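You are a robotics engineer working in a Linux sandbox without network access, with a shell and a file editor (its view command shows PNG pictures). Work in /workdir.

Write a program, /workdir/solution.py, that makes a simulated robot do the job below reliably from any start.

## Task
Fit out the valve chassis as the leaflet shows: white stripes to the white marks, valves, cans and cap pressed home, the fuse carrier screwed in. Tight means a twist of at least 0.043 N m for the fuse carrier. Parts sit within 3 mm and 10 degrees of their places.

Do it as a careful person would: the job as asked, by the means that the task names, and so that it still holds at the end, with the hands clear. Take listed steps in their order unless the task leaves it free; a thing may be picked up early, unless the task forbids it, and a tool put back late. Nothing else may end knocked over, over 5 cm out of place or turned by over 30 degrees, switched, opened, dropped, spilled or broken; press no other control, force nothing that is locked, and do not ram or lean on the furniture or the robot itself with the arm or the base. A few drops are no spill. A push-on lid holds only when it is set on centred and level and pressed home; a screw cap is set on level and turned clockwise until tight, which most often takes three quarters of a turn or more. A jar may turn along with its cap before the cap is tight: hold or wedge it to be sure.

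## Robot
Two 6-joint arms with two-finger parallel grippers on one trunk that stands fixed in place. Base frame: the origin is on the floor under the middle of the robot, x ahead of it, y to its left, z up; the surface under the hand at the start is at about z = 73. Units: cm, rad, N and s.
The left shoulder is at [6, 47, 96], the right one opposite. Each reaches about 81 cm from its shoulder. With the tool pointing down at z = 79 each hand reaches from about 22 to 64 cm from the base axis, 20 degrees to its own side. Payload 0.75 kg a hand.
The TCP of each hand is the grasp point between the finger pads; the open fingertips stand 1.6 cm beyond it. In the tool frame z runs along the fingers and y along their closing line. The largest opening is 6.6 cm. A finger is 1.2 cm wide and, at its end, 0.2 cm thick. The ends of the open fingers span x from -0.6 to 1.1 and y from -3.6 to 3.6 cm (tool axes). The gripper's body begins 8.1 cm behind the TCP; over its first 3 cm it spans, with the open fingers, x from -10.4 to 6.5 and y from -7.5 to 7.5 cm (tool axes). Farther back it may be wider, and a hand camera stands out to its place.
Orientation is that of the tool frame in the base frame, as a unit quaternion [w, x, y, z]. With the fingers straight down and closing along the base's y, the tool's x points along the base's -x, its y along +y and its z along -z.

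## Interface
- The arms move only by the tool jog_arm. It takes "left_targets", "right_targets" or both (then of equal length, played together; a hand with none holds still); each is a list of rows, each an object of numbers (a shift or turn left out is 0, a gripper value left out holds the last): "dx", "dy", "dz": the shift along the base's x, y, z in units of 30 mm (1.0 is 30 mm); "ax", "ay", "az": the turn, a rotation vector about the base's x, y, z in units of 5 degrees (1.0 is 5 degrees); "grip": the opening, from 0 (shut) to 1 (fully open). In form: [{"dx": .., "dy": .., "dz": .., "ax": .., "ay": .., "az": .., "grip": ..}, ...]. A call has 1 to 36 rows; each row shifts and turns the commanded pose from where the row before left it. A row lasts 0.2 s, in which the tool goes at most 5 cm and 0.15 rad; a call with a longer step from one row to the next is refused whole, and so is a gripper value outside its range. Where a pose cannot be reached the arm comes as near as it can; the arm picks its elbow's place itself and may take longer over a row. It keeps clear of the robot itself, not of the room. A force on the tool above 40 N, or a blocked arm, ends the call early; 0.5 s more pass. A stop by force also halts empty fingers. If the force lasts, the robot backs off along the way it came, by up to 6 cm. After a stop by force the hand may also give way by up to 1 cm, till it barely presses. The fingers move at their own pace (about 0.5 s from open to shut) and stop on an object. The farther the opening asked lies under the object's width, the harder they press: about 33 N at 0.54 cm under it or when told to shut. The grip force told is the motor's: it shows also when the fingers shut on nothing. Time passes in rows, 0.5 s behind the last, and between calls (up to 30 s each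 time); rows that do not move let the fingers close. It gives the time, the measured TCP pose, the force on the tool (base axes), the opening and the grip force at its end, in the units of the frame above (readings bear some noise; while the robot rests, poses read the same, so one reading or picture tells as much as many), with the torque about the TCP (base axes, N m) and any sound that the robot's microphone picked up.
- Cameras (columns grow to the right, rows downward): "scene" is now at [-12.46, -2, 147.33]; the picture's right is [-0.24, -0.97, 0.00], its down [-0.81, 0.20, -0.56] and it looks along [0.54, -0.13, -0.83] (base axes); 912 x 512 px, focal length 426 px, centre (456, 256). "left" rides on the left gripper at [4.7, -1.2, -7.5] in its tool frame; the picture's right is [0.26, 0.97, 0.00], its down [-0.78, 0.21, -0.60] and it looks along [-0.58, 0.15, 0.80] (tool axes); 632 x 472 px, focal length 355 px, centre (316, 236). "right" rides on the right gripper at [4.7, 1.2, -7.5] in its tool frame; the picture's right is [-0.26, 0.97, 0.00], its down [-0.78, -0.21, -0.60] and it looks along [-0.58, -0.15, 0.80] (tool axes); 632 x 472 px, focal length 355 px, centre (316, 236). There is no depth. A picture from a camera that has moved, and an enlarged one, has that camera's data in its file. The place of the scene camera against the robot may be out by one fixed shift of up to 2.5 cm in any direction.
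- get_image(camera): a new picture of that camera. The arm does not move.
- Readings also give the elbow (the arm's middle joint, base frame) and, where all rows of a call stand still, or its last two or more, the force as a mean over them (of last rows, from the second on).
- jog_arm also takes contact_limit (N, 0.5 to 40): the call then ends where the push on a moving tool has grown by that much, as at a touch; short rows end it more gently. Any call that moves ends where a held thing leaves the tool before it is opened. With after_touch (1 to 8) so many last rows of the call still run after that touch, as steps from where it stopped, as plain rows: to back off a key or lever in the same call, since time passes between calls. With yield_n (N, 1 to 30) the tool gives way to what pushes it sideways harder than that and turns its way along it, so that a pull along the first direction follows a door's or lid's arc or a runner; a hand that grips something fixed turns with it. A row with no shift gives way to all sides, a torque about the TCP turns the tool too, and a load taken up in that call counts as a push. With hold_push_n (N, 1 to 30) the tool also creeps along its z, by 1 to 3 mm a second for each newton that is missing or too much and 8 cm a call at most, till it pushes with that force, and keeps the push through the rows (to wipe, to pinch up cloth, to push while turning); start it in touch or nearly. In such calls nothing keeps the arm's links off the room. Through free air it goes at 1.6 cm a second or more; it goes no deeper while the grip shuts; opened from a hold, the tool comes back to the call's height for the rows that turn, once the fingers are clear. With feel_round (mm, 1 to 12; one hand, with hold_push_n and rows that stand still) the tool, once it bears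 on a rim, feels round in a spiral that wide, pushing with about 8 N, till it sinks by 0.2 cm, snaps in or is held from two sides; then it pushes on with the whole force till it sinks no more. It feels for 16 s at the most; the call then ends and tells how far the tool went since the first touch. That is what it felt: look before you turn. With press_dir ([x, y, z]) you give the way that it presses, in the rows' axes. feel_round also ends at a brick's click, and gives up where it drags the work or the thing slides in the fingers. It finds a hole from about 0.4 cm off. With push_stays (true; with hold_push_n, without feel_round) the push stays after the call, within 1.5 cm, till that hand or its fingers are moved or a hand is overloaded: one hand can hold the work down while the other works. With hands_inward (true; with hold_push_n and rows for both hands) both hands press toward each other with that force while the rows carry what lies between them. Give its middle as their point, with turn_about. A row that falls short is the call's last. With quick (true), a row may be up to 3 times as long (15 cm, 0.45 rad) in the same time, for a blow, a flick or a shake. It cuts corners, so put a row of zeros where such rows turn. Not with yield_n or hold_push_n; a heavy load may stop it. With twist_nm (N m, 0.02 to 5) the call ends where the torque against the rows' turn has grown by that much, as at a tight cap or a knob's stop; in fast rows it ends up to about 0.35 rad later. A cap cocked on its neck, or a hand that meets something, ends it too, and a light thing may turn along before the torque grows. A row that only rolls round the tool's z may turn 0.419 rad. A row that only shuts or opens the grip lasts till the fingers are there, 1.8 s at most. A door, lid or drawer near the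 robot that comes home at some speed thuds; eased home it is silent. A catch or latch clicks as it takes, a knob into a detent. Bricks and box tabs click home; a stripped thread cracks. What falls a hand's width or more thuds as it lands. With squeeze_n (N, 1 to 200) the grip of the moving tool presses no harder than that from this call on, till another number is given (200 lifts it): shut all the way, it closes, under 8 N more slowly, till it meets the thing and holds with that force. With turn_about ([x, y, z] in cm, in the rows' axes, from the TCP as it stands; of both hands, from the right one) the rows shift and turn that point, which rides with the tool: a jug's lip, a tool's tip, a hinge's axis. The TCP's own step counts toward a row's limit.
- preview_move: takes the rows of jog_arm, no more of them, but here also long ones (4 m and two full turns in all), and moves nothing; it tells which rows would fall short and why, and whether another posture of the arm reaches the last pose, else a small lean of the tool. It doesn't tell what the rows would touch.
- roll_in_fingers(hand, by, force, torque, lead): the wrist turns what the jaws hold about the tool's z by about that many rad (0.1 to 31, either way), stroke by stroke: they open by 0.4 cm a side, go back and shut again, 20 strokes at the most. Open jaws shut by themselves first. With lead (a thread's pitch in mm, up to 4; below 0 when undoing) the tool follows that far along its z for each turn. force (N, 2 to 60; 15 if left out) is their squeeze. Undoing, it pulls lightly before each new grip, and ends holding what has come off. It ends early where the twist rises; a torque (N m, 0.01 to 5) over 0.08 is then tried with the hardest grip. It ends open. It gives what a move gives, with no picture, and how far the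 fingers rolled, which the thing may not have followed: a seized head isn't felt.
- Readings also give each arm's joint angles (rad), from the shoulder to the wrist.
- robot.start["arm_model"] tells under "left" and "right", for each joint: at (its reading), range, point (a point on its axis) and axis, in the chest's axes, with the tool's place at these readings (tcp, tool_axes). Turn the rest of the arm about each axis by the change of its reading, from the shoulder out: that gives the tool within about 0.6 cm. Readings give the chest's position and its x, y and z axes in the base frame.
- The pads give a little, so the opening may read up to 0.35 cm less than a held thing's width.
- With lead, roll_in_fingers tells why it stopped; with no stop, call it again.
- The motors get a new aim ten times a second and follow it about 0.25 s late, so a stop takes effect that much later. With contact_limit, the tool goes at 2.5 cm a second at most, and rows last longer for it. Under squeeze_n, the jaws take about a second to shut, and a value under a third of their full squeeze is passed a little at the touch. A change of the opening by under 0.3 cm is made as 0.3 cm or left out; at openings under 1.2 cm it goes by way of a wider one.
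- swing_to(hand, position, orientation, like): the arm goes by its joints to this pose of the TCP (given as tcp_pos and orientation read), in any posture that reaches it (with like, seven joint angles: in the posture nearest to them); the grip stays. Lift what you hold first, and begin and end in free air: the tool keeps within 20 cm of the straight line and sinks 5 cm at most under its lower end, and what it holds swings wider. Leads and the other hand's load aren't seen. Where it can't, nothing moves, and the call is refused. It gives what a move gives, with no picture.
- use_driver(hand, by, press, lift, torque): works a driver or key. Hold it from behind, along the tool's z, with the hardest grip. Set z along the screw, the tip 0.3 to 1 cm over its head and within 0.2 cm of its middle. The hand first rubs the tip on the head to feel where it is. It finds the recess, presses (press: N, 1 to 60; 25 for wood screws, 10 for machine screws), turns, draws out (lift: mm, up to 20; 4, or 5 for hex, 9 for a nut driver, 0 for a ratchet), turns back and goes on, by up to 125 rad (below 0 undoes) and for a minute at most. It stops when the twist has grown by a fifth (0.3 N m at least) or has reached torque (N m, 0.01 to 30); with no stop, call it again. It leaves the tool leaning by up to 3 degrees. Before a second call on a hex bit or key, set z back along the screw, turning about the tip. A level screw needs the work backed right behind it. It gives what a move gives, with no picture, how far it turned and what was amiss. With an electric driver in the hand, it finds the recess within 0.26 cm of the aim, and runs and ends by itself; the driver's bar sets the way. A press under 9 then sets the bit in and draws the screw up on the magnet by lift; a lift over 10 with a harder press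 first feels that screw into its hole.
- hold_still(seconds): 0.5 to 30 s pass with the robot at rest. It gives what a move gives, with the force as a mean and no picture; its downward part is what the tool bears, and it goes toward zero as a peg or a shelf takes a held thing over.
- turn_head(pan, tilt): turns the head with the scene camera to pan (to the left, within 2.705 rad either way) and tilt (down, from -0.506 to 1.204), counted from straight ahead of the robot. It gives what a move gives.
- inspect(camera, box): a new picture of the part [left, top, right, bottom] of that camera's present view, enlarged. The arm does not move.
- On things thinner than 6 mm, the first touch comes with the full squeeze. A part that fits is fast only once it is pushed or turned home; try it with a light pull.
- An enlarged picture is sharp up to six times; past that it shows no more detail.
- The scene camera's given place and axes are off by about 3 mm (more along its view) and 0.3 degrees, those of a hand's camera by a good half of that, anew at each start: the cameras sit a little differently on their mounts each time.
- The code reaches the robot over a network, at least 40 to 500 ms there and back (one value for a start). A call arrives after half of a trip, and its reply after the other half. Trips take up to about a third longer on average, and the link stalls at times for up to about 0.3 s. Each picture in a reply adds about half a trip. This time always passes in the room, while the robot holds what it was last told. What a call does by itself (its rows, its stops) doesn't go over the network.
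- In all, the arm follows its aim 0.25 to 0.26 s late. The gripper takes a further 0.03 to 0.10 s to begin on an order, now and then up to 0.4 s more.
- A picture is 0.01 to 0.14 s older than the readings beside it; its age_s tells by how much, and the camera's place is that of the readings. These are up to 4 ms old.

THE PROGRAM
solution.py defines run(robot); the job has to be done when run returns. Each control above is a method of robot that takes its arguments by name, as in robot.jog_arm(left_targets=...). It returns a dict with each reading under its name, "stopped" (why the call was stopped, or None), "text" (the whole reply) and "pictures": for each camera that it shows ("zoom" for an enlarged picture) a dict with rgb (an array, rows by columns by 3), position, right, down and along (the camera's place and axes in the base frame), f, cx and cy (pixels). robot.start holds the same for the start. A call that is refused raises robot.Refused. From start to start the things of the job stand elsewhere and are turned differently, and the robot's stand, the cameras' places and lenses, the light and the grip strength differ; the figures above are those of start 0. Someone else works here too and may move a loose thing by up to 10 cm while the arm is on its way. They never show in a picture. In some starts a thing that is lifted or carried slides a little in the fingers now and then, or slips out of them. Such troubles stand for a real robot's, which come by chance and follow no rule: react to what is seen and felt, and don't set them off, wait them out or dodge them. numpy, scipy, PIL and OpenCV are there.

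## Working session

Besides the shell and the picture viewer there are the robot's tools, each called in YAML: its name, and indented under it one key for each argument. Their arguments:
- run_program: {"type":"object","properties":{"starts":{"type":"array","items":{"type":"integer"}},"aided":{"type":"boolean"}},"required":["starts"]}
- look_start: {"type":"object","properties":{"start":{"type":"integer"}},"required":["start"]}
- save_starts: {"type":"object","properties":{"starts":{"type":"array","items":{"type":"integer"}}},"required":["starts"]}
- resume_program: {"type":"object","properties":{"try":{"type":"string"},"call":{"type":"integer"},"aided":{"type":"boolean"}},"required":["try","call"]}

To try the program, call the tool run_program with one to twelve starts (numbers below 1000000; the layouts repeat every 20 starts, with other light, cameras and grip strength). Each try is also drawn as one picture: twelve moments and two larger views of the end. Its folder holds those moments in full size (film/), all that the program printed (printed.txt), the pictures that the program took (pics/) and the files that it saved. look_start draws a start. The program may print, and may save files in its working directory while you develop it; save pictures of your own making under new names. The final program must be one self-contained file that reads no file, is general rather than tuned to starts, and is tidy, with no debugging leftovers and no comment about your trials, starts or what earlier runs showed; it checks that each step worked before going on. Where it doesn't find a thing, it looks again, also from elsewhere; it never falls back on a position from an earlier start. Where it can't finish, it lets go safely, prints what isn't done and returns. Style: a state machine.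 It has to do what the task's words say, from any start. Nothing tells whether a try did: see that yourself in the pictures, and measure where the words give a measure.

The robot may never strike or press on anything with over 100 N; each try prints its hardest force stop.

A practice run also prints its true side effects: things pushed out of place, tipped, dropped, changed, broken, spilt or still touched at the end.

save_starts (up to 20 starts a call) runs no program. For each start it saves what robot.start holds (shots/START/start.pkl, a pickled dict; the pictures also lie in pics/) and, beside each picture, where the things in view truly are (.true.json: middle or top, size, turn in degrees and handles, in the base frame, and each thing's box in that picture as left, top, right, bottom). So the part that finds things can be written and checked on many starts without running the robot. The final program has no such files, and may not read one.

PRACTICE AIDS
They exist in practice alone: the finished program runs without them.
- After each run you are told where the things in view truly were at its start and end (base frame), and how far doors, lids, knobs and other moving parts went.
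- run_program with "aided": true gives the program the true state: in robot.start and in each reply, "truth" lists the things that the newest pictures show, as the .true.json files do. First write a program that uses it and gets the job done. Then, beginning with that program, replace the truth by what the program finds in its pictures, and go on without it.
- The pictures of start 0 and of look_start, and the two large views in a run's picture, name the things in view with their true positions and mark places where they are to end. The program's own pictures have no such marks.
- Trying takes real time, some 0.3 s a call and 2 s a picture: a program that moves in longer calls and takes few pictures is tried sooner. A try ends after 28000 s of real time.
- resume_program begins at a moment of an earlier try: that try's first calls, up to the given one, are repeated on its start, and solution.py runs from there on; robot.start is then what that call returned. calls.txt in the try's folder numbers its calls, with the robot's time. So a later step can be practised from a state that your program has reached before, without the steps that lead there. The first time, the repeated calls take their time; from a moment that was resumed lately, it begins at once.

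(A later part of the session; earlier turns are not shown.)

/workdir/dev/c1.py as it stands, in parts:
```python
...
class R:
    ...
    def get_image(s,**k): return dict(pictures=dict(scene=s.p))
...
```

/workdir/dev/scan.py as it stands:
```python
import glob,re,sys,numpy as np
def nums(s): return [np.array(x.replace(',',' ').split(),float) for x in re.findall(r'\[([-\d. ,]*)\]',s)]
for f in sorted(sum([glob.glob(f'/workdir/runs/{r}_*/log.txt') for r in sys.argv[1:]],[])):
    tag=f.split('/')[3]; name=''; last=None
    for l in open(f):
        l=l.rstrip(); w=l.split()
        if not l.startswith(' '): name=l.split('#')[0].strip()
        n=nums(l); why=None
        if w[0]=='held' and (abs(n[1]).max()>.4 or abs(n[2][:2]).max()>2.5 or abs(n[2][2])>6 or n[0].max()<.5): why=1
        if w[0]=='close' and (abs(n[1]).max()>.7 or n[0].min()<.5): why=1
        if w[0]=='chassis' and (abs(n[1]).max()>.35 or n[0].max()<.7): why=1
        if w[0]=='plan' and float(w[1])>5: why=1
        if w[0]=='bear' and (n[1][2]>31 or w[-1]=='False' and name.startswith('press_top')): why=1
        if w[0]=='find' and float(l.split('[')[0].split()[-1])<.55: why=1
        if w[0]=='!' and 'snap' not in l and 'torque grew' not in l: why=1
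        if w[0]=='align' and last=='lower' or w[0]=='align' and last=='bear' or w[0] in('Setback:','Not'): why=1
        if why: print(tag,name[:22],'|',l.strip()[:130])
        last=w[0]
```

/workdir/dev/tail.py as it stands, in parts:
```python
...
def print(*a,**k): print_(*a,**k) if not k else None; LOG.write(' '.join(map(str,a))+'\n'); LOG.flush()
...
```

run_program:
  starts: [120,121,123,127,128,132,134,135,136,137,138,129]

```text
start 120: the program ran to its end; ended at 892 s after 505 calls; force stops 0; side effects: none; picture: runs/027_start120/film.png
truly, at the start (base frame, cm): fuse carrier middle [57.3, -25.7, 75.3], turned 57.0 degrees; black valve middle [64.6, 18.2, 79.2], turned -103.0 degrees; green valve middle [61.2, 24.1, 78.4], turned -43.0 degrees; plug-in capacitor middle [62.7, -29.3, 78.3], turned -88.0 degrees; white top cap middle [61.3, 30.1, 73.8], turned 121.0 degrees; red valve middle [51.6, 17.8, 77.6], turned -63.0 degrees; red valve middle [54.6, 23.9, 77.6], turned -128.0 degrees; red valve middle [58.1, 18.0, 77.6], turned -78.0 degrees; screening can middle [48.4, -27.1, 77.7], turned 57.0 degrees; screening can middle [54.0, -30.7, 77.7], turned 57.0 degrees; screening can middle [59.6, -34.4, 77.7], turned 57.0 degrees; brown valve middle [51.8, -22.2, 78.1], turned -153.0 degrees; small valve stand middle [55.6, -28.2, 74.2], turned -123.0 degrees; valve chassis middle [52.3, -3.0, 76.7], turned -90.0 degrees
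truly, at the end (base frame, cm): fuse carrier middle [52.1, -9.6, 78.2], turned 8.0 degrees; black valve middle [56.5, 6.8, 81.8], turned -90.0 degrees; green valve middle [56.5, 0.6, 80.9], turned -90.0 degrees; plug-in capacitor middle [56.5, -5.6, 80.8], turned -90.0 degrees; white top cap middle [56.5, 6.8, 87.1], turned 119.0 degrees; red valve middle [48.3, -5.6, 80.1], turned -90.0 degrees; red valve middle [48.3, 0.6, 80.1], turned -91.0 degrees; red valve middle [48.3, 6.8, 80.1], turned -92.0 degrees; screening can middle [48.3, 6.8, 80.3], turned 107.0 degrees; screening can middle [48.3, 0.6, 80.3], turned 116.0 degrees; screening can middle [48.3, -5.6, 80.3], turned 90.0 degrees; brown valve middle [48.3, -12.2, 80.6], turned -89.0 degrees; scrap tray middle [51.8, 49.0, 74.2], turned -90.0 degrees; new winding middle [47.8, 61.0, 74.7], turned 90.0 degrees; small valve stand middle [55.7, -28.2, 74.2], turned -123.0 degrees; valve stand middle [58.0, 21.0, 74.2], turned -88.0 degrees
The chassis is fitted out.

start 121: the program ran to its end; ended at 927 s after 549 calls; force stops 0; side effects: none; picture: runs/027_start121/film.png
truly, at the start (base frame, cm): fuse carrier middle [53.9, -25.8, 75.3], turned 98.0 degrees; black valve middle [55.9, 16.0, 79.2], turned -106.0 degrees; green valve middle [52.7, 22.1, 78.4], turned -46.0 degrees; plug-in capacitor middle [60.3, -24.9, 78.3], turned -47.0 degrees; white top cap middle [52.3, 29.8, 73.8], turned 100.0 degrees; red valve middle [42.9, 16.1, 77.6], turned -66.0 degrees; red valve middle [46.1, 22.1, 77.6], turned -131.0 degrees; red valve middle [49.4, 16.1, 77.6], turned -81.0 degrees; screening can middle [48.0, -32.6, 77.7], turned 98.0 degrees; screening can middle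 [54.6, -31.7, 77.7], turned 98.0 degrees; screening can middle [61.3, -30.9, 77.7], turned 98.0 degrees; brown valve middle [47.4, -26.6, 78.1], turned -112.0 degrees; small valve stand middle [54.2, -28.8, 74.2], turned -82.0 degrees; valve chassis middle [52.3, -3.0, 76.7], turned -90.0 degrees; valve stand middle [49.4, 19.1, 74.2], turned -91.0 degrees
truly, at the end (base frame, cm): fuse carrier middle [52.1, -9.6, 78.2], turned 43.0 degrees; black valve middle [56.5, 6.8, 81.8], turned -91.0 degrees; green valve middle [56.5, 0.6, 80.9], turned -90.0 degrees; plug-in capacitor middle [56.5, -5.6, 80.8], turned -90.0 degrees; white top cap middle [56.5, 6.8, 87.1], turned 82.0 degrees; red valve middle [48.3, -5.6, 80.1], turned -90.0 degrees; red valve middle [48.3, 0.6, 80.1], turned -91.0 degrees; red valve middle [48.3, 6.8, 80.1], turned -91.0 degrees; screening can middle [48.3, 6.8, 80.3], turned 117.0 degrees; screening can middle [48.3, 0.6, 80.3], turned 163.0 degrees; screening can middle [48.3, -5.6, 80.3], turned 124.0 degrees; brown valve middle [48.3, -12.2, 80.6], turned -89.0 degrees; scrap tray middle [51.8, 49.0, 74.2], turned -90.0 degrees; new winding middle [47.8, 61.0, 74.7], turned 90.0 degrees; small valve stand middle [54.3, -28.8, 74.2], turned -83.0 degrees; valve stand middle [49.5, 19.1, 74.2], turned -91.0 degrees
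The chassis is fitted out.

start 123: the program ran to its end; ended at 993 s after 578 calls; force stops 0; side effects: none; picture: runs/027_start123/film.png
truly, at the start (base frame, cm): fuse carrier middle [50.9, -25.4, 75.3], turned 67.0 degrees; black valve middle [63.9, 15.6, 79.2], turned -101.0 degrees; green valve middle [60.3, 21.4, 78.4], turned -41.0 degrees; plug-in capacitor middle [56.9, -27.9, 78.3], turned -78.0 degrees; white top cap middle [60.6, 30.9, 73.8], turned 109.0 degrees; red valve middle [50.9, 14.8, 77.6], turned -61.0 degrees; red valve middle [53.7, 21.0, 77.6], turned -126.0 degrees; red valve middle [57.4, 15.2, 77.6], turned -76.0 degrees; screening can middle [42.4, -28.3, 77.7], turned 67.0 degrees; screening can middle [48.6, -30.9, 77.7], turned 67.0 degrees; screening can middle [54.8, -33.5, 77.7], turned 67.0 degrees; brown valve middle [44.9, -22.9, 78.1], turned -143.0 degrees; small valve stand middle [49.7, -28.1, 74.2], turned -113.0 degrees; valve chassis middle [52.3, -3.0, 76.7], turned -90.0 degrees; valve stand middle [57.2, 18.2, 74.2], turned -86.0 degrees
truly, at the end (base frame, cm): fuse carrier middle [52.2, -9.7, 78.2], turned -63.0 degrees; black valve middle [56.5, 6.8, 81.8], turned -90.0 degrees; green valve middle [56.5, 0.6, 80.9], turned -89.0 degrees; plug-in capacitor middle [56.6, -5.6, 80.8], turned -91.0 degrees; white top cap middle [56.5, 6.8, 87.1], turned 84.0 degrees; red valve middle [48.4, -5.7, 80.1], turned -90.0 degrees; red valve middle [48.3, 0.5, 80.1], turned -90.0 degrees; red valve middle [48.3, 6.7, 80.1], turned -91.0 degrees; screening can middle [48.3, 6.7, 80.3], turned 115.0 degrees; screening can middle [48.3, 0.5, 80.3], turned 120.0 degrees; screening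 can middle [48.4, -5.7, 80.3], turned 98.0 degrees; brown valve middle [48.4, -12.3, 80.6], turned -89.0 degrees; scrap tray middle [51.8, 49.0, 74.2], turned -90.0 degrees; small valve stand middle [49.8, -28.0, 74.2], turned -113.0 degrees; new winding middle [47.8, 61.0, 74.7], turned 90.0 degrees; burnt winding middle [57.8, 61.0, 74.7], turned 90.0 degrees
Setback: the jaws missed the white cap.
The chassis is fitted out.

start 127: the program ran to its end; ended at 937 s after 530 calls; force stops 0; side effects: none; picture: runs/027_start127/film.png
truly, at the start (base frame, cm): fuse carrier middle [50.3, -25.9, 75.3], turned 75.0 degrees; black valve middle [57.4, 17.1, 79.2], turned -98.0 degrees; green valve middle [53.5, 22.6, 78.4], turned -38.0 degrees; plug-in capacitor middle [56.6, -27.6, 78.3], turned -70.0 degrees; white top cap middle [57.6, 33.9, 73.8], turned 115.0 degrees; red valve middle [44.5, 15.4, 77.6], turned -58.0 degrees; red valve middle [46.9, 21.8, 77.6], turned -123.0 degrees; red valve middle [51.0, 16.3, 77.6], turned -73.0 degrees; screening can middle [42.3, -30.0, 77.7], turned 75.0 degrees; screening can middle [48.8, -31.7, 77.7], turned 75.0 degrees; screening can middle [55.3, -33.4, 77.7], turned 75.0 degrees; brown valve middle [44.0, -24.3, 78.1], turned -135.0 degrees; valve chassis middle [52.3, -3.0, 76.7], turned -90.0 degrees; valve stand middle [50.6, 19.2, 74.2], turned -83.0 degrees; small valve stand middle [49.6, -28.8, 74.2], turned -105.0 degrees; leaflet middle [76.6, 5.3, 86.3], turned -93.0 degrees
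truly, at the end (base frame, cm): fuse carrier middle [52.1, -9.6, 78.2], turned 40.0 degrees; black valve middle [56.5, 6.8, 81.8], turned -90.0 degrees; green valve middle [56.5, 0.6, 80.9], turned -89.0 degrees; plug-in capacitor middle [56.5, -5.6, 80.8], turned -90.0 degrees; white top cap middle [56.5, 6.8, 87.1], turned 90.0 degrees; red valve middle [48.3, -5.6, 80.1], turned -90.0 degrees; red valve middle [48.3, 0.6, 80.1], turned -91.0 degrees; red valve middle [48.3, 6.8, 80.1], turned -90.0 degrees; screening can middle [48.3, 6.8, 80.3], turned 132.0 degrees; screening can middle [48.3, 0.6, 80.3], turned 128.0 degrees; screening can middle [48.3, -5.6, 80.3], turned 104.0 degrees; brown valve middle [48.3, -12.2, 80.6], turned -89.0 degrees; scrap tray middle [51.8, 49.0, 74.2], turned -90.0 degrees; small valve stand middle [49.7, -28.8, 74.2], turned -105.0 degrees; new winding middle [47.8, 61.0, 74.7], turned 90.0 degrees; valve stand middle [50.6, 19.2, 74.2], turned -82.0 degrees
The chassis is fitted out.

start 128: the program ran to its end; ended at 1032 s after 551 calls; force stops 0; side effects: none; picture: runs/027_start128/film.png
truly, at the start (base frame, cm): fuse carrier middle [52.6, -24.8, 75.3], turned 63.0 degrees; black valve middle [64.8, 15.5, 79.2], turned -112.0 degrees; green valve middle [62.3, 21.8, 78.4], turned -52.0 degrees; plug-in capacitor middle [58.4, -27.8, 78.3], turned -82.0 degrees; white top cap middle [57.1, 33.6, 73.8], turned 86.0 degrees; red valve middle [51.9, 16.9, 77.6], turned -72.0 degrees; red valve middle [55.8, 22.5, 77.6], turned -137.0 degrees; red valve middle [58.3, 16.2, 77.6], turned -87.0 degrees; screening can middle [43.9, -27.2, 77.7], turned 63.0 degrees; screening can middle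 [49.9, -30.2, 77.7], turned 63.0 degrees; screening can middle [55.9, -33.2, 77.7], turned 63.0 degrees; brown valve middle [46.8, -21.9, 78.1], turned -147.0 degrees; small valve stand middle [51.3, -27.5, 74.2], turned -117.0 degrees; valve chassis middle [52.3, -3.0, 76.7], turned -90.0 degrees; valve stand middle [58.7, 19.2, 74.2], turned -97.0 degrees
truly, at the end (base frame, cm): fuse carrier middle [52.1, -9.6, 78.2], turned 7.0 degrees; black valve middle [56.5, 6.8, 81.8], turned -90.0 degrees; green valve middle [56.5, 0.6, 80.9], turned -89.0 degrees; plug-in capacitor middle [56.5, -5.6, 80.8], turned -91.0 degrees; white top cap middle [56.5, 6.8, 87.1], turned 62.0 degrees; red valve middle [48.3, -5.6, 80.1], turned -90.0 degrees; red valve middle [48.3, 0.6, 80.1], turned -91.0 degrees; red valve middle [48.3, 6.8, 80.1], turned -90.0 degrees; screening can middle [48.3, 6.8, 80.3], turned 116.0 degrees; screening can middle [48.3, 0.6, 80.3], turned 117.0 degrees; screening can middle [48.3, -5.6, 80.3], turned 90.0 degrees; brown valve middle [48.3, -12.2, 80.6], turned -89.0 degrees; scrap tray middle [51.8, 49.0, 74.2], turned -90.0 degrees; new winding middle [47.8, 61.0, 74.7], turned 90.0 degrees; small valve stand middle [51.2, -27.6, 74.2], turned -117.0 degrees; valve stand middle [58.6, 19.2, 74.2], turned -97.0 degrees
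The chassis is fitted out.

start 132: the program ran to its end; ended at 948 s after 524 calls; force stops 0; side effects: none; picture: runs/027_start132/film.png
truly, at the start (base frame, cm): fuse carrier middle [51.7, -23.8, 75.3], turned 107.0 degrees; black valve middle [53.2, 14.9, 79.2], turned -112.0 degrees; green valve middle [50.7, 21.2, 78.4], turned -52.0 degrees; plug-in capacitor middle [57.9, -21.9, 78.3], turned -38.0 degrees; white top cap middle [41.6, 31.3, 73.8], turned 108.0 degrees; red valve middle [40.3, 16.4, 77.6], turned -72.0 degrees; red valve middle [44.2, 22.0, 77.6], turned -137.0 degrees; red valve middle [46.7, 15.7, 77.6], turned -87.0 degrees; screening can middle [47.1, -31.5, 77.7], turned 107.0 degrees; screening can middle [53.5, -29.6, 77.7], turned 107.0 degrees; screening can middle [59.9, -27.6, 77.7], turned 107.0 degrees; brown valve middle [45.5, -25.7, 78.1], turned -103.0 degrees; valve chassis middle [52.3, -3.0, 76.7], turned -90.0 degrees; valve stand middle [47.1, 18.6, 74.2], turned -97.0 degrees; small valve stand middle [52.6, -26.7, 74.2], turned -73.0 degrees
truly, at the end (base frame, cm): fuse carrier middle [52.1, -9.6, 78.2], turned 36.0 degrees; black valve middle [56.5, 6.8, 81.8], turned -90.0 degrees; green valve middle [56.5, 0.6, 80.9], turned -89.0 degrees; plug-in capacitor middle [56.5, -5.6, 80.8], turned -90.0 degrees; white top cap middle [56.5, 6.8, 87.1], turned 113.0 degrees; red valve middle [48.3, -5.6, 80.1], turned -92.0 degrees; red valve middle [48.3, 0.6, 80.1], turned -90.0 degrees; red valve middle [48.3, 6.8, 80.1], turned -91.0 degrees; screening can middle [48.3, 6.8, 80.3], turned 129.0 degrees; screening can middle [48.3, 0.6, 80.3], turned 178.0 degrees; screening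 can middle [48.3, -5.6, 80.3], turned 130.0 degrees; brown valve middle [48.3, -12.2, 80.6], turned -89.0 degrees; scrap tray middle [51.8, 49.0, 74.2], turned -90.0 degrees; new winding middle [47.8, 61.0, 74.7], turned 90.0 degrees; small valve stand middle [52.7, -26.7, 74.2], turned -73.0 degrees; valve stand middle [47.1, 18.5, 74.2], turned -96.0 degrees
The chassis is fitted out.

start 134: the program ran to its end; ended at 917 s after 537 calls; force stops 0; side effects: none; picture: runs/027_start134/film.png
truly, at the start (base frame, cm): fuse carrier middle [52.5, -24.6, 75.3], turned 102.0 degrees; black valve middle [64.1, 16.6, 79.2], turned -113.0 degrees; green valve middle [61.8, 23.0, 78.4], turned -53.0 degrees; plug-in capacitor middle [58.8, -23.3, 78.3], turned -43.0 degrees; white top cap middle [43.4, 28.2, 73.8], turned 128.0 degrees; red valve middle [51.3, 18.4, 77.6], turned -73.0 degrees; red valve middle [55.3, 23.9, 77.6], turned -138.0 degrees; red valve middle [57.7, 17.5, 77.6], turned -88.0 degrees; screening can middle [47.1, -31.8, 77.7], turned 102.0 degrees; screening can middle [53.7, -30.5, 77.7], turned 102.0 degrees; screening can middle [60.2, -29.1, 77.7], turned 102.0 degrees; brown valve middle [46.1, -25.9, 78.1], turned -108.0 degrees; new winding middle [47.8, 61.0, 74.7], turned 90.0 degrees; small valve stand middle [53.1, -27.5, 74.2], turned -78.0 degrees; transformer frame middle [50.8, 78.0, 78.3], turned -90.0 degrees; burnt winding middle [57.8, 61.0, 74.7], turned 90.0 degrees
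truly, at the end (base frame, cm): fuse carrier middle [52.1, -9.6, 78.2], turned 22.0 degrees; black valve middle [56.5, 6.8, 81.8], turned -90.0 degrees; green valve middle [56.5, 0.6, 80.9], turned -90.0 degrees; plug-in capacitor middle [56.5, -5.6, 80.8], turned -90.0 degrees; white top cap middle [56.5, 6.8, 87.1], turned 126.0 degrees; red valve middle [48.3, -5.6, 80.1], turned -90.0 degrees; red valve middle [48.3, 0.6, 80.1], turned -90.0 degrees; red valve middle [48.3, 6.8, 80.1], turned -90.0 degrees; screening can middle [48.3, 6.8, 80.3], turned 121.0 degrees; screening can middle [48.3, 0.6, 80.3], turned 165.0 degrees; screening can middle [48.3, -5.6, 80.3], turned 129.0 degrees; brown valve middle [48.3, -12.2, 80.6], turned -88.0 degrees; scrap tray middle [51.8, 49.0, 74.2], turned -90.0 degrees; new winding middle [47.8, 61.0, 74.7], turned 90.0 degrees; small valve stand middle [53.1, -27.5, 74.2], turned -78.0 degrees; valve stand middle [58.1, 20.5, 74.2], turned -98.0 degrees
The chassis is fitted out.

start 135: the program ran to its end; ended at 942 s after 522 calls; force stops 0; side effects: none; picture: runs/027_start135/film.png
truly, at the start (base frame, cm): fuse carrier middle [55.8, -26.2, 75.3], turned 78.0 degrees; black valve middle [60.4, 17.3, 79.2], turned -96.0 degrees; green valve middle [56.3, 22.7, 78.4], turned -36.0 degrees; plug-in capacitor middle [62.2, -27.6, 78.3], turned -67.0 degrees; white top cap middle [38.2, 28.1, 73.8], turned 113.0 degrees; red valve middle [47.6, 15.2, 77.6], turned -56.0 degrees; red valve middle [49.8, 21.6, 77.6], turned -121.0 degrees; red valve middle [54.0, 16.2, 77.6], turned -71.0 degrees; screening can middle [48.0, -30.7, 77.7], turned 78.0 degrees; screening can middle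 [54.5, -32.1, 77.7], turned 78.0 degrees; screening can middle [61.1, -33.5, 77.7], turned 78.0 degrees; brown valve middle [49.5, -24.8, 78.1], turned -132.0 degrees; valve chassis middle [52.3, -3.0, 76.7], turned -90.0 degrees; small valve stand middle [55.2, -29.2, 74.2], turned -102.0 degrees; valve stand middle [53.5, 19.2, 74.2], turned -81.0 degrees
truly, at the end (base frame, cm): fuse carrier middle [52.1, -9.6, 78.2], turned 23.0 degrees; black valve middle [56.5, 6.8, 81.8], turned -90.0 degrees; green valve middle [56.5, 0.6, 80.9], turned -89.0 degrees; plug-in capacitor middle [56.5, -5.6, 80.8], turned -90.0 degrees; white top cap middle [56.5, 6.8, 87.1], turned 125.0 degrees; red valve middle [48.3, -5.6, 80.1], turned -90.0 degrees; red valve middle [48.3, 0.6, 80.1], turned -90.0 degrees; red valve middle [48.3, 6.8, 80.1], turned -90.0 degrees; screening can middle [48.3, 6.8, 80.3], turned 102.0 degrees; screening can middle [48.3, 0.6, 80.3], turned 136.0 degrees; screening can middle [48.3, -5.6, 80.3], turned 117.0 degrees; brown valve middle [48.3, -12.2, 80.6], turned -88.0 degrees; scrap tray middle [51.8, 49.0, 74.2], turned -90.0 degrees; new winding middle [47.8, 61.0, 74.7], turned 90.0 degrees; small valve stand middle [55.2, -29.2, 74.2], turned -102.0 degrees; burnt winding middle [57.8, 61.0, 74.7], turned 90.0 degrees
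The chassis is fitted out.

start 136: the program ran to its end; ended at 939 s after 562 calls; force stops 0; side effects: none; picture: runs/027_start136/film.png
truly, at the start (base frame, cm): fuse carrier middle [54.9, -26.8, 75.3], turned 64.0 degrees; black valve middle [61.8, 15.0, 79.2], turned -108.0 degrees; green valve middle [58.9, 21.2, 78.4], turned -48.0 degrees; plug-in capacitor middle [60.7, -29.6, 78.3], turned -81.0 degrees; white top cap middle [38.4, 31.6, 73.8], turned 52.0 degrees; red valve middle [48.8, 15.7, 77.6], turned -68.0 degrees; red valve middle [52.3, 21.5, 77.6], turned -133.0 degrees; red valve middle [55.3, 15.4, 77.6], turned -83.0 degrees; screening can middle [46.3, -29.3, 77.7], turned 64.0 degrees; screening can middle [52.3, -32.2, 77.7], turned 64.0 degrees; screening can middle [58.3, -35.1, 77.7], turned 64.0 degrees; brown valve middle [49.0, -24.0, 78.1], turned -146.0 degrees; valve chassis middle [52.3, -3.0, 76.7], turned -90.0 degrees; small valve stand middle [53.6, -29.5, 74.2], turned -116.0 degrees; valve stand middle [55.4, 18.4, 74.2], turned -93.0 degrees
truly, at the end (base frame, cm): fuse carrier middle [52.1, -9.6, 78.2], turned 51.0 degrees; black valve middle [56.5, 6.8, 81.8], turned -90.0 degrees; green valve middle [56.5, 0.6, 80.9], turned -92.0 degrees; plug-in capacitor middle [56.5, -5.6, 80.8], turned -89.0 degrees; white top cap middle [56.5, 6.8, 87.1], turned 70.0 degrees; red valve middle [48.3, -5.6, 80.1], turned -91.0 degrees; red valve middle [48.3, 0.6, 80.1], turned -91.0 degrees; red valve middle [48.3, 6.8, 80.1], turned -90.0 degrees; screening can middle [48.3, 6.8, 80.3], turned 119.0 degrees; screening can middle [48.3, 0.6, 80.3], turned 121.0 degrees; screening can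 middle [48.3, -5.6, 80.3], turned 96.0 degrees; brown valve middle [48.3, -12.2, 80.6], turned -89.0 degrees; scrap tray middle [51.8, 49.0, 74.2], turned -90.0 degrees; new winding middle [47.8, 61.0, 74.7], turned 90.0 degrees; small valve stand middle [53.6, -29.5, 74.2], turned -116.0 degrees; valve stand middle [55.5, 18.3, 74.2], turned -93.0 degrees
The chassis is fitted out.

start 137: the program ran to its end; ended at 280 s after 144 calls; force stops 0; side effects: none; picture: runs/027_start137/film.png
truly, at the start (base frame, cm): fuse carrier middle [59.8, -26.5, 75.3], turned 105.0 degrees; black valve middle [64.5, 18.1, 79.2], turned -102.0 degrees; green valve middle [60.9, 23.9, 78.4], turned -42.0 degrees; plug-in capacitor middle [66.1, -24.8, 78.3], turned -40.0 degrees; white top cap middle [39.9, 20.9, 73.8], turned 95.0 degrees; red valve middle [51.5, 17.3, 77.6], turned -62.0 degrees; red valve middle [54.3, 23.5, 77.6], turned -127.0 degrees; red valve middle [58.0, 17.7, 77.6], turned -77.0 degrees; screening can middle [54.9, -34.0, 77.7], turned 105.0 degrees; screening can middle [61.4, -32.3, 77.7], turned 105.0 degrees; screening can middle [67.9, -30.6, 77.7], turned 105.0 degrees; brown valve middle [53.6, -28.2, 78.1], turned -105.0 degrees; small valve stand middle [60.6, -29.4, 74.2], turned -75.0 degrees; valve chassis middle [52.3, -3.0, 76.7], turned -90.0 degrees
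truly, at the end (base frame, cm): fuse carrier middle [52.4, -11.7, 77.5], turned -83.0 degrees; black valve middle [64.5, 18.1, 79.2], turned -102.0 degrees; green valve middle [60.9, 23.9, 78.4], turned -42.0 degrees; plug-in capacitor middle [66.1, -24.8, 78.3], turned -40.0 degrees; white top cap middle [39.9, 20.9, 73.8], turned 95.0 degrees; red valve middle [51.5, 17.3, 77.6], turned -62.0 degrees; red valve middle [54.3, 23.5, 77.6], turned -127.0 degrees; red valve middle [58.0, 17.7, 77.6], turned -77.0 degrees; screening can middle [54.9, -34.0, 77.7], turned 105.0 degrees; screening can middle [61.4, -32.3, 77.7], turned 105.0 degrees; screening can middle [67.9, -30.6, 77.7], turned 105.0 degrees; brown valve middle [53.6, -28.2, 78.1], turned -105.0 degrees; scrap tray middle [51.8, 49.0, 74.2], turned -90.0 degrees; new winding middle [47.8, 61.0, 74.7], turned 90.0 degrees; small valve stand middle [60.6, -29.4, 74.2], turned -75.0 degrees; burnt winding middle [57.8, 61.0, 74.7], turned 90.0 degrees
Setback: the jaws missed the fuse carrier.
Setback: the fuse carrier is not where it was.
Setback: the fuse carrier is not where it was.
Setback: the fuse carrier is not where it was.
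Setback: the fuse carrier is not where it was.
Not fitted: fuse carrier, capacitor, green valve, black valve, white cap, red valve, red valve, red valve, can, can, can, brown valve.

start 138: the program ran to its end; ended at 910 s after 541 calls; force stops 0; side effects: none; picture: runs/027_start138/film.png
truly, at the start (base frame, cm): fuse carrier middle [59.6, -21.6, 75.3], turned 97.0 degrees; black valve middle [55.4, 17.7, 79.2], turned -98.0 degrees; green valve middle [51.5, 23.3, 78.4], turned -38.0 degrees; plug-in capacitor middle [66.0, -20.8, 78.3], turned -48.0 degrees; white top cap middle [54.5, 29.9, 73.8], turned 122.0 degrees; red valve middle [42.5, 16.2, 77.6], turned -58.0 degrees; red valve middle [45.0, 22.6, 77.6], turned -123.0 degrees; red valve middle [48.9, 17.0, 77.6], turned -73.0 degrees; screening can middle [53.7, -28.4, 77.7], turned 97.0 degrees; screening can middle [60.3, -27.6, 77.7], turned 97.0 degrees; screening can middle [67.0, -26.8, 77.7], turned 97.0 degrees; brown valve middle [53.1, -22.4, 78.1], turned -113.0 degrees; valve chassis middle [52.3, -3.0, 76.7], turned -90.0 degrees; valve stand middle [48.6, 20.0, 74.2], turned -83.0 degrees; small valve stand middle [59.9, -24.6, 74.2], turned -83.0 degrees
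truly, at the end (base frame, cm): fuse carrier middle [52.1, -9.6, 78.2], turned -42.0 degrees; black valve middle [56.5, 6.8, 81.8], turned -90.0 degrees; green valve middle [56.5, 0.6, 80.9], turned -89.0 degrees; plug-in capacitor middle [56.5, -5.6, 80.8], turned -90.0 degrees; white top cap middle [56.5, 6.8, 87.1], turned 103.0 degrees; red valve middle [48.3, -5.6, 80.1], turned -91.0 degrees; red valve middle [48.3, 0.6, 80.1], turned -90.0 degrees; red valve middle [48.3, 6.8, 80.1], turned -90.0 degrees; screening can middle [48.3, 6.8, 80.3], turned 118.0 degrees; screening can middle [48.3, 0.6, 80.3], turned 152.0 degrees; screening can middle [48.3, -5.6, 80.3], turned 119.0 degrees; brown valve middle [48.3, -12.2, 80.6], turned -87.0 degrees; scrap tray middle [51.8, 49.0, 74.2], turned -90.0 degrees; new winding middle [47.8, 61.0, 74.7], turned 90.0 degrees; valve stand middle [48.6, 19.9, 74.2], turned -83.0 degrees; small valve stand middle [60.0, -24.6, 74.2], turned -83.0 degrees
The chassis is fitted out.

start 129: the program ran to its end; ended at 952 s after 547 calls; force stops 0; side effects: none; picture: runs/027_start129/film.png
truly, at the start (base frame, cm): fuse carrier middle [57.1, -25.9, 75.3], turned 121.0 degrees; black valve middle [55.3, 16.4, 79.2], turned -114.0 degrees; green valve middle [53.1, 22.8, 78.4], turned -54.0 degrees; plug-in capacitor middle [62.7, -22.5, 78.3], turned -24.0 degrees; white top cap middle [42.6, 32.0, 73.8], turned 90.0 degrees; red valve middle [42.5, 18.4, 77.6], turned -74.0 degrees; red valve middle [46.6, 23.9, 77.6], turned -139.0 degrees; red valve middle [48.9, 17.4, 77.6], turned -89.0 degrees; screening can middle [54.5, -34.5, 77.7], turned 121.0 degrees; screening can middle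 [60.2, -31.0, 77.7], turned 121.0 degrees; screening can middle [65.9, -27.6, 77.7], turned 121.0 degrees; brown valve middle [51.5, -29.3, 78.1], turned -89.0 degrees; valve stand middle [49.4, 20.4, 74.2], turned -99.0 degrees; valve chassis middle [52.3, -3.0, 76.7], turned -90.0 degrees; small valve stand middle [58.7, -28.5, 74.2], turned -59.0 degrees
truly, at the end (base frame, cm): fuse carrier middle [52.1, -9.6, 78.2], turned -107.0 degrees; black valve middle [56.5, 6.8, 81.8], turned -90.0 degrees; green valve middle [56.5, 0.6, 80.9], turned -90.0 degrees; plug-in capacitor middle [56.5, -5.6, 80.8], turned -90.0 degrees; white top cap middle [56.5, 6.8, 87.1], turned 94.0 degrees; red valve middle [48.3, -5.6, 80.1], turned -90.0 degrees; red valve middle [48.3, 0.6, 80.1], turned -90.0 degrees; red valve middle [48.3, 6.8, 80.1], turned -90.0 degrees; screening can middle [48.3, 6.8, 80.3], turned 145.0 degrees; screening can middle [48.3, 0.6, 80.3], turned 179.0 degrees; screening can middle [48.3, -5.6, 80.3], turned 150.0 degrees; brown valve middle [48.3, -12.2, 80.6], turned -89.0 degrees; scrap tray middle [51.8, 49.0, 74.2], turned -90.0 degrees; new winding middle [47.8, 61.0, 74.7], turned 90.0 degrees; valve stand middle [49.5, 20.3, 74.2], turned -99.0 degrees; small valve stand middle [58.7, -28.5, 74.2], turned -59.0 degrees
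The chassis is fitted out.
```

```bash
cd /workdir; python3 dev/scan.py 027; echo; sed -n '/^approach fuse/,$p' runs/027_start137/log.txt | cut -c1-150 | head -50; tail -5 runs/027_start137/log.txt; ls runs/027_start137/pics | tail -50 | grep png
```

```text
027_start121 survey | find white cap 0.54 [51.10 31.93 73.00] -0
027_start123 align black valve | held  [0.36, 0.7] moved [0.09 -0.06 -0.56] [0.0 -0.4 0.1]
027_start123 Setback: the jaws miss | Setback: the jaws missed the white cap.
027_start127 survey | find white cap 0.00 [50.37 57.89 73.00] -0
027_start127 survey | find white cap 0.00 [49.56 59.88 73.00] -0
027_start127 align green valve | align green valve #161 t=321 [57.28 0.84 85.35] F [3 -2 -1] op 2.81
027_start127 align green valve | align green valve #171 t=337 [57.76 0.58 86.03] F [-2 2 -0] op 2.81
027_start129 approach capacitor | plan 5.86 grip 6.6 h90 t25 h24 t25
027_start129 align can | held  [0.42, 0.9] moved [0.16 0.04 -0.48] [0.6 -0.1 0.0]
027_start129 align can | held  [0.38, 0.87] moved [0.04 0.02 -0.51] [0.5 0.0 -0.0]
027_start137 align fuse carrier | align fuse carrier #56 t=120 [51.68 -10.53 82.75] F [5 3 0] op 2.04
027_start137 align fuse carrier | align fuse carrier #70 t=140 [51.78 -10.53 83.15] F [1 -0 -1] op 2.04
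027_start137 Setback: the jaws miss | Setback: the jaws missed the fuse carrier.
027_start137 approach fuse carrier | close TROUBLE [0.69, 0.25] moved [0.02 0.05 -0.23] [-0.0 0.0 0.1]
027_start137 Setback: the fuse carr | Setback: the fuse carrier is not where it was.
027_start137 approach fuse carrier | close TROUBLE [0.7, 0.24] moved [-0.03 0.07 -0.25] [-0.0 0.0 0.2]
027_start137 Setback: the fuse carr | Setback: the fuse carrier is not where it was.
027_start137 approach fuse carrier | close TROUBLE [0.69, 0.24] moved [0.05 0.02 -0.26] [-0.0 0.0 0.3]
027_start137 Setback: the fuse carr | Setback: the fuse carrier is not where it was.
027_start137 approach fuse carrier | close TROUBLE [0.7, 0.28] moved [-0.01 0.09 -0.26] [-0.0 0.0 0.2]
027_start137 Setback: the fuse carr | Setback: the fuse carrier is not where it was.
027_start137 Not fitted: fuse carri | Not fitted: fuse carrier, capacitor, green valve, black valve, white cap, red valve, red valve, red valve, can, can, can, brown va
027_start138 approach capacitor | plan 5.61 grip 6.6 h65 t25 h23 t25

approach fuse carrier #38 t=81 [34.01 -41.95 97.93] F [1 0 2] op 6.6
   plan 2.45 grip 3.3 h100 t0 h39 t0
   close  [0.74, 0.69] moved [0.05 -0.10 -0.26] [0.0 0.0 0.2] 
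take fuse carrier #40 t=91 [59.30 -27.31 85.11] F [4 1 0] op 3.6
   settle 1 [0.05 -0.06 -0.09] [0 0 -1]
align fuse carrier #47 t=107 [51.63 -10.43 83.16] F [3 2 -1] op 2.04
   held  [0.88, 0.69] moved [0.04 0.04 -0.00] [0.1 -0.1 0.0] 
   chassis  [0.93] [0.05 0.03 -0.07] 0.1 
insert fuse carrier #48 t=107 [51.65 -10.42 83.12] F [3 2 -1] op 2.04
   settle 4 [-0.01 0.07 0.13] [-2 -1 -1]
   lower 2 [0.15 0.16 1.04] [-2 -1 4]
align fuse carrier #56 t=120 [51.68 -10.53 82.75] F [5 3 0] op 2.04
   held  [0.84, 0.85] moved [0.02 -0.00 -0.03] [0.0 -0.0 0.0] 
   chassis  [0.92] [-0.00 -0.02 0.02] 0.0 
insert fuse carrier #57 t=120 [51.71 -10.53 82.74] F [5 3 0] op 2.04
   settle 4 [0.26 0.12 0.90] [-0 -1 1]
   lower 7 [0.15 0.07 0.99] [4 3 7]
align fuse carrier #70 t=140 [51.78 -10.53 83.15] F [1 -0 -1] op 2.04
   held  [0.81, 0.79] moved [0.03 0.01 -0.03] [0.0 -0.0 0.0] 
   chassis  [0.92] [-0.01 0.00 0.01] 0.0 
insert fuse carrier #71 t=140 [51.80 -10.55 83.13] F [1 -0 -1] op 2.04
   settle 3 [-0.03 -0.06 -0.19] [2 1 -1]
   lower 9 [-0.06 0.08 -0.23] [-3 -1 6]
   let_go [0.06 -0.34 -0.25] F was [1 2 3] 
screw fuse carrier #89 t=166 [51.56 -10.91 79.73] F [1 1 -0] op 3.09
   settle 4 [0.11 -0.05 0.13] [2 4 -0]
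Setback: the jaws missed the fuse carrier.
recover fuse carrier #95 t=179 [51.83 -10.61 80.10] F [1 1 -0] op 0.0
survey fuse carrier #98 t=184 [51.87 -10.59 94.60] F [2 2 1] op 2.99
   find chassis 0.99 [52.11 -3.83 76.42] -0
   find leaflet 0.91 [73.77 -6.72 73.00] -2
   find left stand 0.91 [57.84 19.78 73.00] 3
   find right stand 0.86 [60.01 -30.29 73.00] 14
   find white cap 0.64 [39.87 20.18 73.00] 0
   shows fuse carrier [51.87 -10.43 77.04] 0.26
   shows fuse carrier [59.27 -27.38 73.90] 0.12
approach fuse carrier #103 t=191 [33.97 -42.16 97.89] F [0 1 2] op 2.99
   plan 2.51 grip 3.3 h100 t0 h39 t0
   close TROUBLE [0.69, 0.25] moved [0.02 0.05 -0.23] [-0.0 0.0 0.1] 
Setback: the fuse carrier is not where it was.
recover fuse carrier #105 t=200 [59.25 -27.46 85.26] F [4 1 0] op 3.6
survey fuse carrier #107 t=205 [59.16 -27.42 95.27] F [-1 0 -1] op 3.6
   find chassis 0.98 [52.12 -3.85 76.42] -0
   find leaflet 0.88 [73.85 -6.69 73.00] -2
   find left stand 0.90 [57.83 19.76 73.00] 3
   find right stand 0.83 [60.04 -30.31 73.00] 14
   find white cap 0.56 [39.86 20.16 73.00] -0
   shows fuse carrier [51.88 -10.44 77.04] 0.25
   shows fuse carrier [59.29 -27.40 73.90] 0.12
approach fuse carrier #114 t=212 [33.94 -42.00 97.94] F [0 0 1] op 3.6
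Not fitted: fuse carrier, capacitor, green valve, black valve, white cap, red valve, red valve, red valve, can, can, can, brown valve.
right 7 [-0.09 0.38 -0.09 -2.57 2.35 1.80] [0.00 -0.03 0.08] [-6 -34 -12 -5 -5 -2 2 -7 1 3 0 3]
left 7 [-0.20 -0.02 -0.22 2.82 -1.18 0.66] [-0.01 0.08 0.31] [-2 -38 -20 -5 -4 -2 2 -3 -2 5 5 4]
cal [0.2 0.3 0.3 0.3 0.3 0.4 0.5 0.5 0.5 0.5 0.5 0.5 0.6 0.7]
END 12 left; chassis [52.10 -3.83 76.42] calls 144 t 280.3 cpu 44
044_left.png
048_zoom.png
051_right.png
061_right.png
072_right.png
088_right.png
124_zoom.png
125_zoom.png
126_zoom.png
129_right.png
136_scene.png
137_zoom.png
138_zoom.png
139_zoom.png
141_right.png
148_scene.png
149_zoom.png
150_zoom.png
151_zoom.png
153_right.png
160_scene.png
161_zoom.png
162_zoom.png
163_zoom.png
165_right.png
```

```bash
cd /workdir; python3 - <<'E'
import cv2,numpy as np
P='runs/027_start137/pics/'
ims=[cv2.imread(P+n) for n in ('061_right.png','088_right.png')]
z=cv2.imread(P+'125_zoom.png'); print(z.shape)
z=cv2.resize(z,(int(z.shape[1]*472/z.shape[0]),472))
cv2.imwrite('/tmp/o.png',np.hstack(ims+[z]))
E
sed -n 46,96p runs/027_start137/calls.txt | cut -c1-200
```

```text
(512, 912, 3)
46 102.2 s jog_arm
47 106.8 s jog_arm
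48 106.9 s get_image
49 108.8 s jog_arm
50 110.6 s jog_arm
51 112.4 s jog_arm
52 114.0 s jog_arm
53 115.5 s jog_arm
54 116.9 s jog_arm
55 118.3 s jog_arm
56 120.3 s jog_arm
57 120.4 s get_image
58 122.1 s jog_arm
59 123.7 s jog_arm
60 125.3 s jog_arm
61 126.9 s jog_arm
62 128.6 s jog_arm
63 129.9 s jog_arm
64 131.3 s jog_arm
65 132.7 s jog_arm
66 134.1 s jog_arm
67 135.5 s jog_arm
68 136.8 s jog_arm
69 138.2 s jog_arm
70 140.4 s jog_arm
71 140.5 s get_image
72 142.4 s jog_arm
73 144.0 s jog_arm
74 145.6 s jog_arm
75 147.2 s jog_arm
76 148.6 s jog_arm
77 149.9 s jog_arm
78 151.3 s jog_arm
79 152.7 s jog_arm
80 154.1 s jog_arm
81 155.5 s jog_arm
82 156.8 s jog_arm
83 158.2 s jog_arm
84 159.6 s jog_arm
85 161.2 s jog_arm
86 162.5 s jog_arm
87 163.8 s jog_arm
88 165.1 s jog_arm
89 166.3 s jog_arm
90 170.1 s jog_arm
91 171.7 s jog_arm
92 173.3 s jog_arm
93 174.8 s jog_arm
94 176.4 s jog_arm
95 178.6 s jog_arm
96 179.8 s jog_arm
```

View /tmp/o.png

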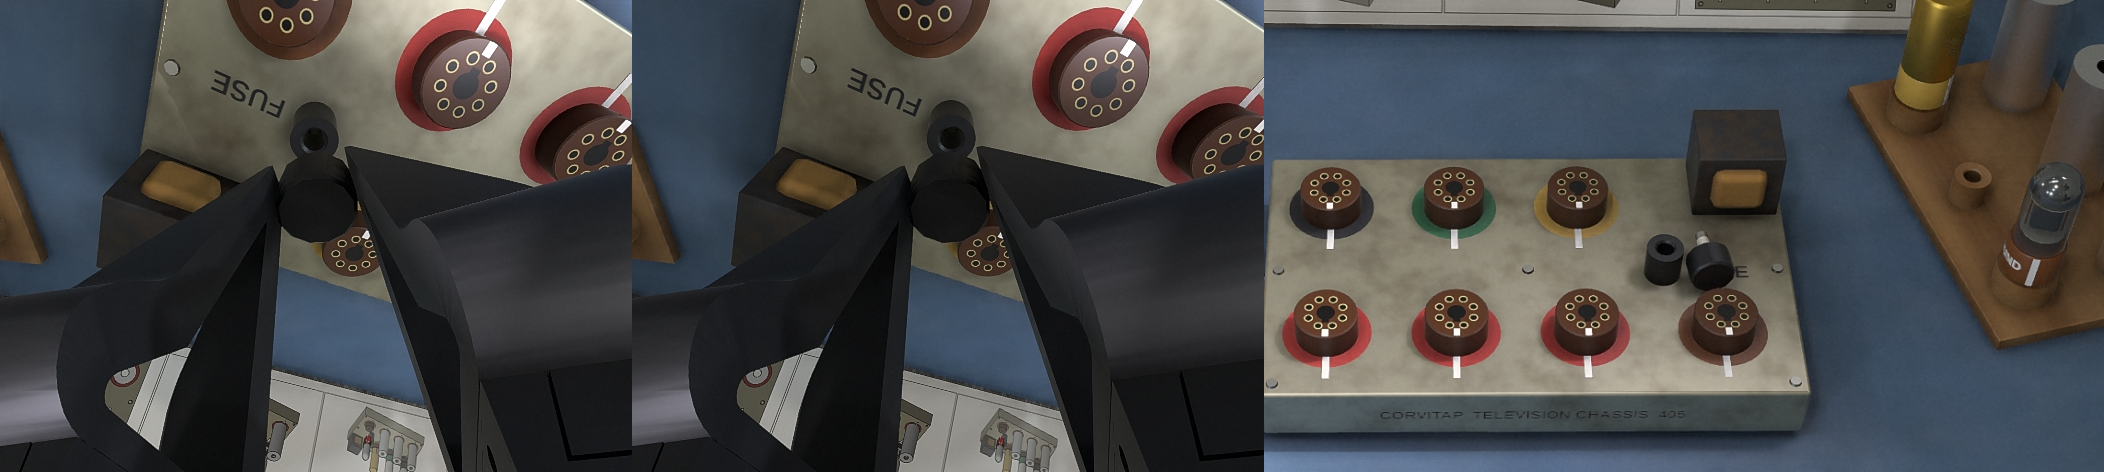

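```bash
cd /workdir; for f in runs/02[367]_*/log.txt; do echo $(echo $f | cut -d/ -f2) $(sed -n '/^approach fuse/,/^screw/p' $f | grep -E "plan|lower|let_go" | sed 's/plan [0-9.]* grip 3.3//' | tr -s ' ' | tr '\n' ' '); done
```

```text
023_start60 h52 t0 h39 t0 lower 9 [-0.06 -0.01 -0.13] [-7 -6 8] let_go [0.13 0.07 -0.11] F was [-1 -0 6]
023_start61 h95 t0 h40 t0 lower 11 [0.03 0.07 -0.16] [-7 -5 6] let_go [-0.16 -0.12 -0.37] F was [1 0 -1]
023_start63 h66 t0 h39 t0 lower 8 [-0.01 0.00 -0.15] [-9 -7 5] let_go [0.11 -0.03 0.07] F was [-3 -3 1]
023_start64 h60 t0 h39 t0 lower 8 [-0.02 0.00 -0.17] [-5 -5 7] let_go [0.07 -0.05 0.13] F was [-6 -4 -6]
023_start67 h75 t4 h39 t4 lower 7 [0.03 0.04 -0.19] [-2 -2 5] let_go [0.01 0.01 0.12] F was [0 -0 -0]
023_start68 h65 t4 h39 t4 lower 12 [-0.02 0.05 -0.16] [1 2 11] let_go [0.01 -0.02 -0.05] F was [2 2 -0]
023_start71 h107 t4 h38 t4 lower 7 [-0.04 0.02 -0.21] [-0 -0 5] let_go [-0.02 -0.02 0.00] F was [-1 -2 -4]
023_start72 h107 t0 h39 t0 lower 10 [0.03 0.08 -0.18] [-8 -6 7] let_go [0.18 0.03 0.04] F was [2 1 5]
023_start74 h106 t4 h39 t4 lower 9 [-0.08 0.01 -0.17] [-2 -0 11] let_go [-0.04 -0.03 -0.11] F was [-2 -2 -7]
023_start75 h72 t0 h39 t0 lower 11 [-0.02 0.05 -0.16] [-2 -2 4] let_go [0.10 0.06 0.55] F was [2 1 7]
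023_start76 h62 t0 h39 t0 lower 5 [-0.02 0.05 -0.17] [3 3 8] let_go [-0.14 -0.07 -0.10] F was [1 2 -0]
023_start79 h64 t0 h39 t0 lower 6 [-0.07 -0.01 -0.24] [-5 -4 5] let_go [0.04 0.02 0.01] F was [-1 -0 -0]
026_start100 h52 t0 h39 t0 lower 5 [-0.04 0.00 -0.14] [2 1 9] let_go [-0.05 -0.09 0.07] F was [0 2 2]
026_start102 h88 t0 h39 t0 lower 7 [-0.13 -0.02 -0.19] [-10 -8 8] let_go [0.22 0.03 0.44] F was [4 2 4]
026_start104 h60 t0 h39 t0 lower 10 [0.02 0.05 -0.15] [-5 -5 4] let_go [0.02 -0.02 0.03] F was [4 4 3]
026_start105 h90 t4 h39 t4 lower 8 [0.06 0.07 -0.24] [2 2 7] let_go [-0.01 0.02 0.03] F was [7 6 4]
026_start106 h104 t0 h39 t0 lower 8 [0.06 0.07 -0.11] [3 2 8] let_go [-0.01 -0.10 0.00] F was [1 3 -0]
026_start109 h123 t4 h39 t4 lower 8 [0.05 0.07 -0.14] [1 1 5] let_go [0.00 0.04 -0.14] F was [1 1 0]
026_start110 h84 t4 h39 t4 lower 7 [-0.05 -0.06 -0.19] [-2 -2 11] let_go [0.03 -0.04 0.14] F was [-1 -1 -7]
026_start111 h107 t4 h39 t4 lower 6 [0.01 0.02 -0.21] [-4 -4 8] let_go [0.00 0.01 0.03] F was [-0 -1 3]
026_start113 h74 t0 h39 t0 lower 11 [0.03 0.07 -0.17] [2 2 11] let_go [-0.09 -0.07 -0.11] F was [-0 0 2]
026_start117 h100 t0 h38 t0 lower 7 [-0.10 0.05 -0.17] [-7 -5 8] let_go [-0.03 -0.02 -0.11] F was [-2 -3 -4]
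026_start118 h95 t0 h39 t0 lower 12 [0.02 0.10 -0.12] [-2 -1 4] let_go [-0.09 -0.11 -0.17] F was [5 3 4]
026_start119 h64 t0 h39 t0 lower 8 [0.00 0.03 -0.23] [1 0 10] let_go [-0.05 -0.04 -0.20] F was [4 3 3]
027_start120 h62 t4 h39 t4 lower 8 [0.01 0.15 -0.13] [1 1 8] let_go [0.04 0.03 0.16] F was [1 2 3]
027_start121 h95 t0 h40 t0 lower 2 [-0.05 -0.02 -0.16] [-2 -1 8] let_go [0.05 -0.02 0.00] F was [3 1 4]
027_start123 h66 t0 h39 t0 lower 10 [0.04 0.09 -0.16] [-3 -1 4] let_go [-0.14 -0.10 -0.20] F was [5 3 4]
027_start127 h75 t4 h39 t4 lower 5 [-0.12 -0.02 -0.15] [-3 -2 10] let_go [-0.00 -0.16 0.03] F was [6 6 -2]
027_start128 h65 t4 h39 t4 lower 12 [0.07 0.10 -0.17] [1 2 9] let_go [-0.07 -0.07 -0.28] F was [-2 -2 2]
027_start129 h123 t4 h39 t4 lower 9 [0.00 0.01 -0.26] [-2 -2 4] let_go [-0.02 -0.01 -0.23] F was [-2 -2 -0]
027_start132 h107 t4 h39 t4 lower 6 [0.05 0.07 -0.22] [-2 -1 4] let_go [0.05 -0.06 0.02] F was [-0 1 0]
027_start134 h106 t4 h39 t4 lower 11 [-0.06 -0.02 -0.26] [-3 -3 8] let_go [0.01 -0.06 -0.01] F was [1 1 1]
027_start135 h82 t4 h39 t4 lower 5 [-0.05 0.06 -0.13] [-0 0 9] let_go [0.05 0.01 0.05] F was [-2 -2 -1]
027_start136 h62 t4 h39 t4 lower 7 [-0.16 0.01 -0.12] [-1 -0 6] let_go [0.06 0.07 0.35] F was [4 3 4]
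027_start137 h100 t0 h39 t0 lower 2 [0.15 0.16 1.04] [-2 -1 4] lower 7 [0.15 0.07 0.99] [4 3 7] lower 9 [-0.06 0.08 -0.23] [-3 -1 6] let_go [0.06 -0.34 -0.25] F was [1 2 3] h100 t0 h39 t0 h100 t0 h39 t0 h100 t0 h39 t0 h100 t0 h39 t0
027_start138 h95 t0 h39 t0 lower 8 [-0.13 0.03 -0.26] [-2 -1 10] let_go [-0.06 -0.04 -0.13] F was [-4 -3 0]
```

```bash
cd /workdir; cat > solution.py <<'E'
def run(robot):
    s=robot.start
    print(s['right_tcp_pos'],s['right_opening'],s['right_force'])
    r=robot.get_image(camera='right')
    print([t for t in r.get('truth',[]) if 'fuse' in t['name']])
E
```

```text
(no output)
```

resume_program:
  try: "027_start137"
  call: 89
  aided: true

```text
start 137: the program ran to its end; ended at 166 s after 1 calls; force stops 0; side effects: vc fuse is still touched; picture: runs/028_start137/film.png
truly, at the start (base frame, cm): fuse carrier middle [59.8, -26.5, 75.3], turned 105.0 degrees; black valve middle [64.5, 18.1, 79.2], turned -102.0 degrees; green valve middle [60.9, 23.9, 78.4], turned -42.0 degrees; plug-in capacitor middle [66.1, -24.8, 78.3], turned -40.0 degrees; white top cap middle [39.9, 20.9, 73.8], turned 95.0 degrees; red valve middle [51.5, 17.3, 77.6], turned -62.0 degrees; red valve middle [54.3, 23.5, 77.6], turned -127.0 degrees; red valve middle [58.0, 17.7, 77.6], turned -77.0 degrees; screening can middle [54.9, -34.0, 77.7], turned 105.0 degrees; screening can middle [61.4, -32.3, 77.7], turned 105.0 degrees; screening can middle [67.9, -30.6, 77.7], turned 105.0 degrees; brown valve middle [53.6, -28.2, 78.1], turned -105.0 degrees; small valve stand middle [60.6, -29.4, 74.2], turned -75.0 degrees; valve chassis middle [52.3, -3.0, 76.7], turned -90.0 degrees
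truly, at the end (base frame, cm): fuse carrier middle [52.2, -11.5, 77.6], turned -83.0 degrees; black valve middle [64.5, 18.1, 79.2], turned -102.0 degrees; green valve middle [60.9, 23.9, 78.4], turned -42.0 degrees; plug-in capacitor middle [66.1, -24.8, 78.3], turned -40.0 degrees; white top cap middle [39.9, 20.9, 73.8], turned 95.0 degrees; red valve middle [51.5, 17.3, 77.6], turned -62.0 degrees; red valve middle [54.3, 23.5, 77.6], turned -127.0 degrees; red valve middle [58.0, 17.7, 77.6], turned -77.0 degrees; screening can middle [54.9, -34.0, 77.7], turned 105.0 degrees; screening can middle [61.4, -32.3, 77.7], turned 105.0 degrees; screening can middle [67.9, -30.6, 77.7], turned 105.0 degrees; brown valve middle [53.6, -28.2, 78.1], turned -105.0 degrees; valve chassis middle [52.4, -3.0, 76.7], turned -90.0 degrees; small valve stand middle [60.6, -29.4, 74.2], turned -75.0 degrees; leaflet middle [83.3, -5.8, 86.3], turned -91.0 degrees; scrap tray middle [51.8, 49.0, 74.2], turned -90.0 degrees
[51.65, -9.62, 80.1] 3.09 [-2.0, -1.3, -0.8]
[{'name': 'fuse carrier', 'centre': [52.2, -11.5, 77.6], 'size': [2.2, 2.2, 2.9], 'yaw': -83.0, 'tilt': 98, 'foot_top_z': [75.9, 79.4]}]
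```

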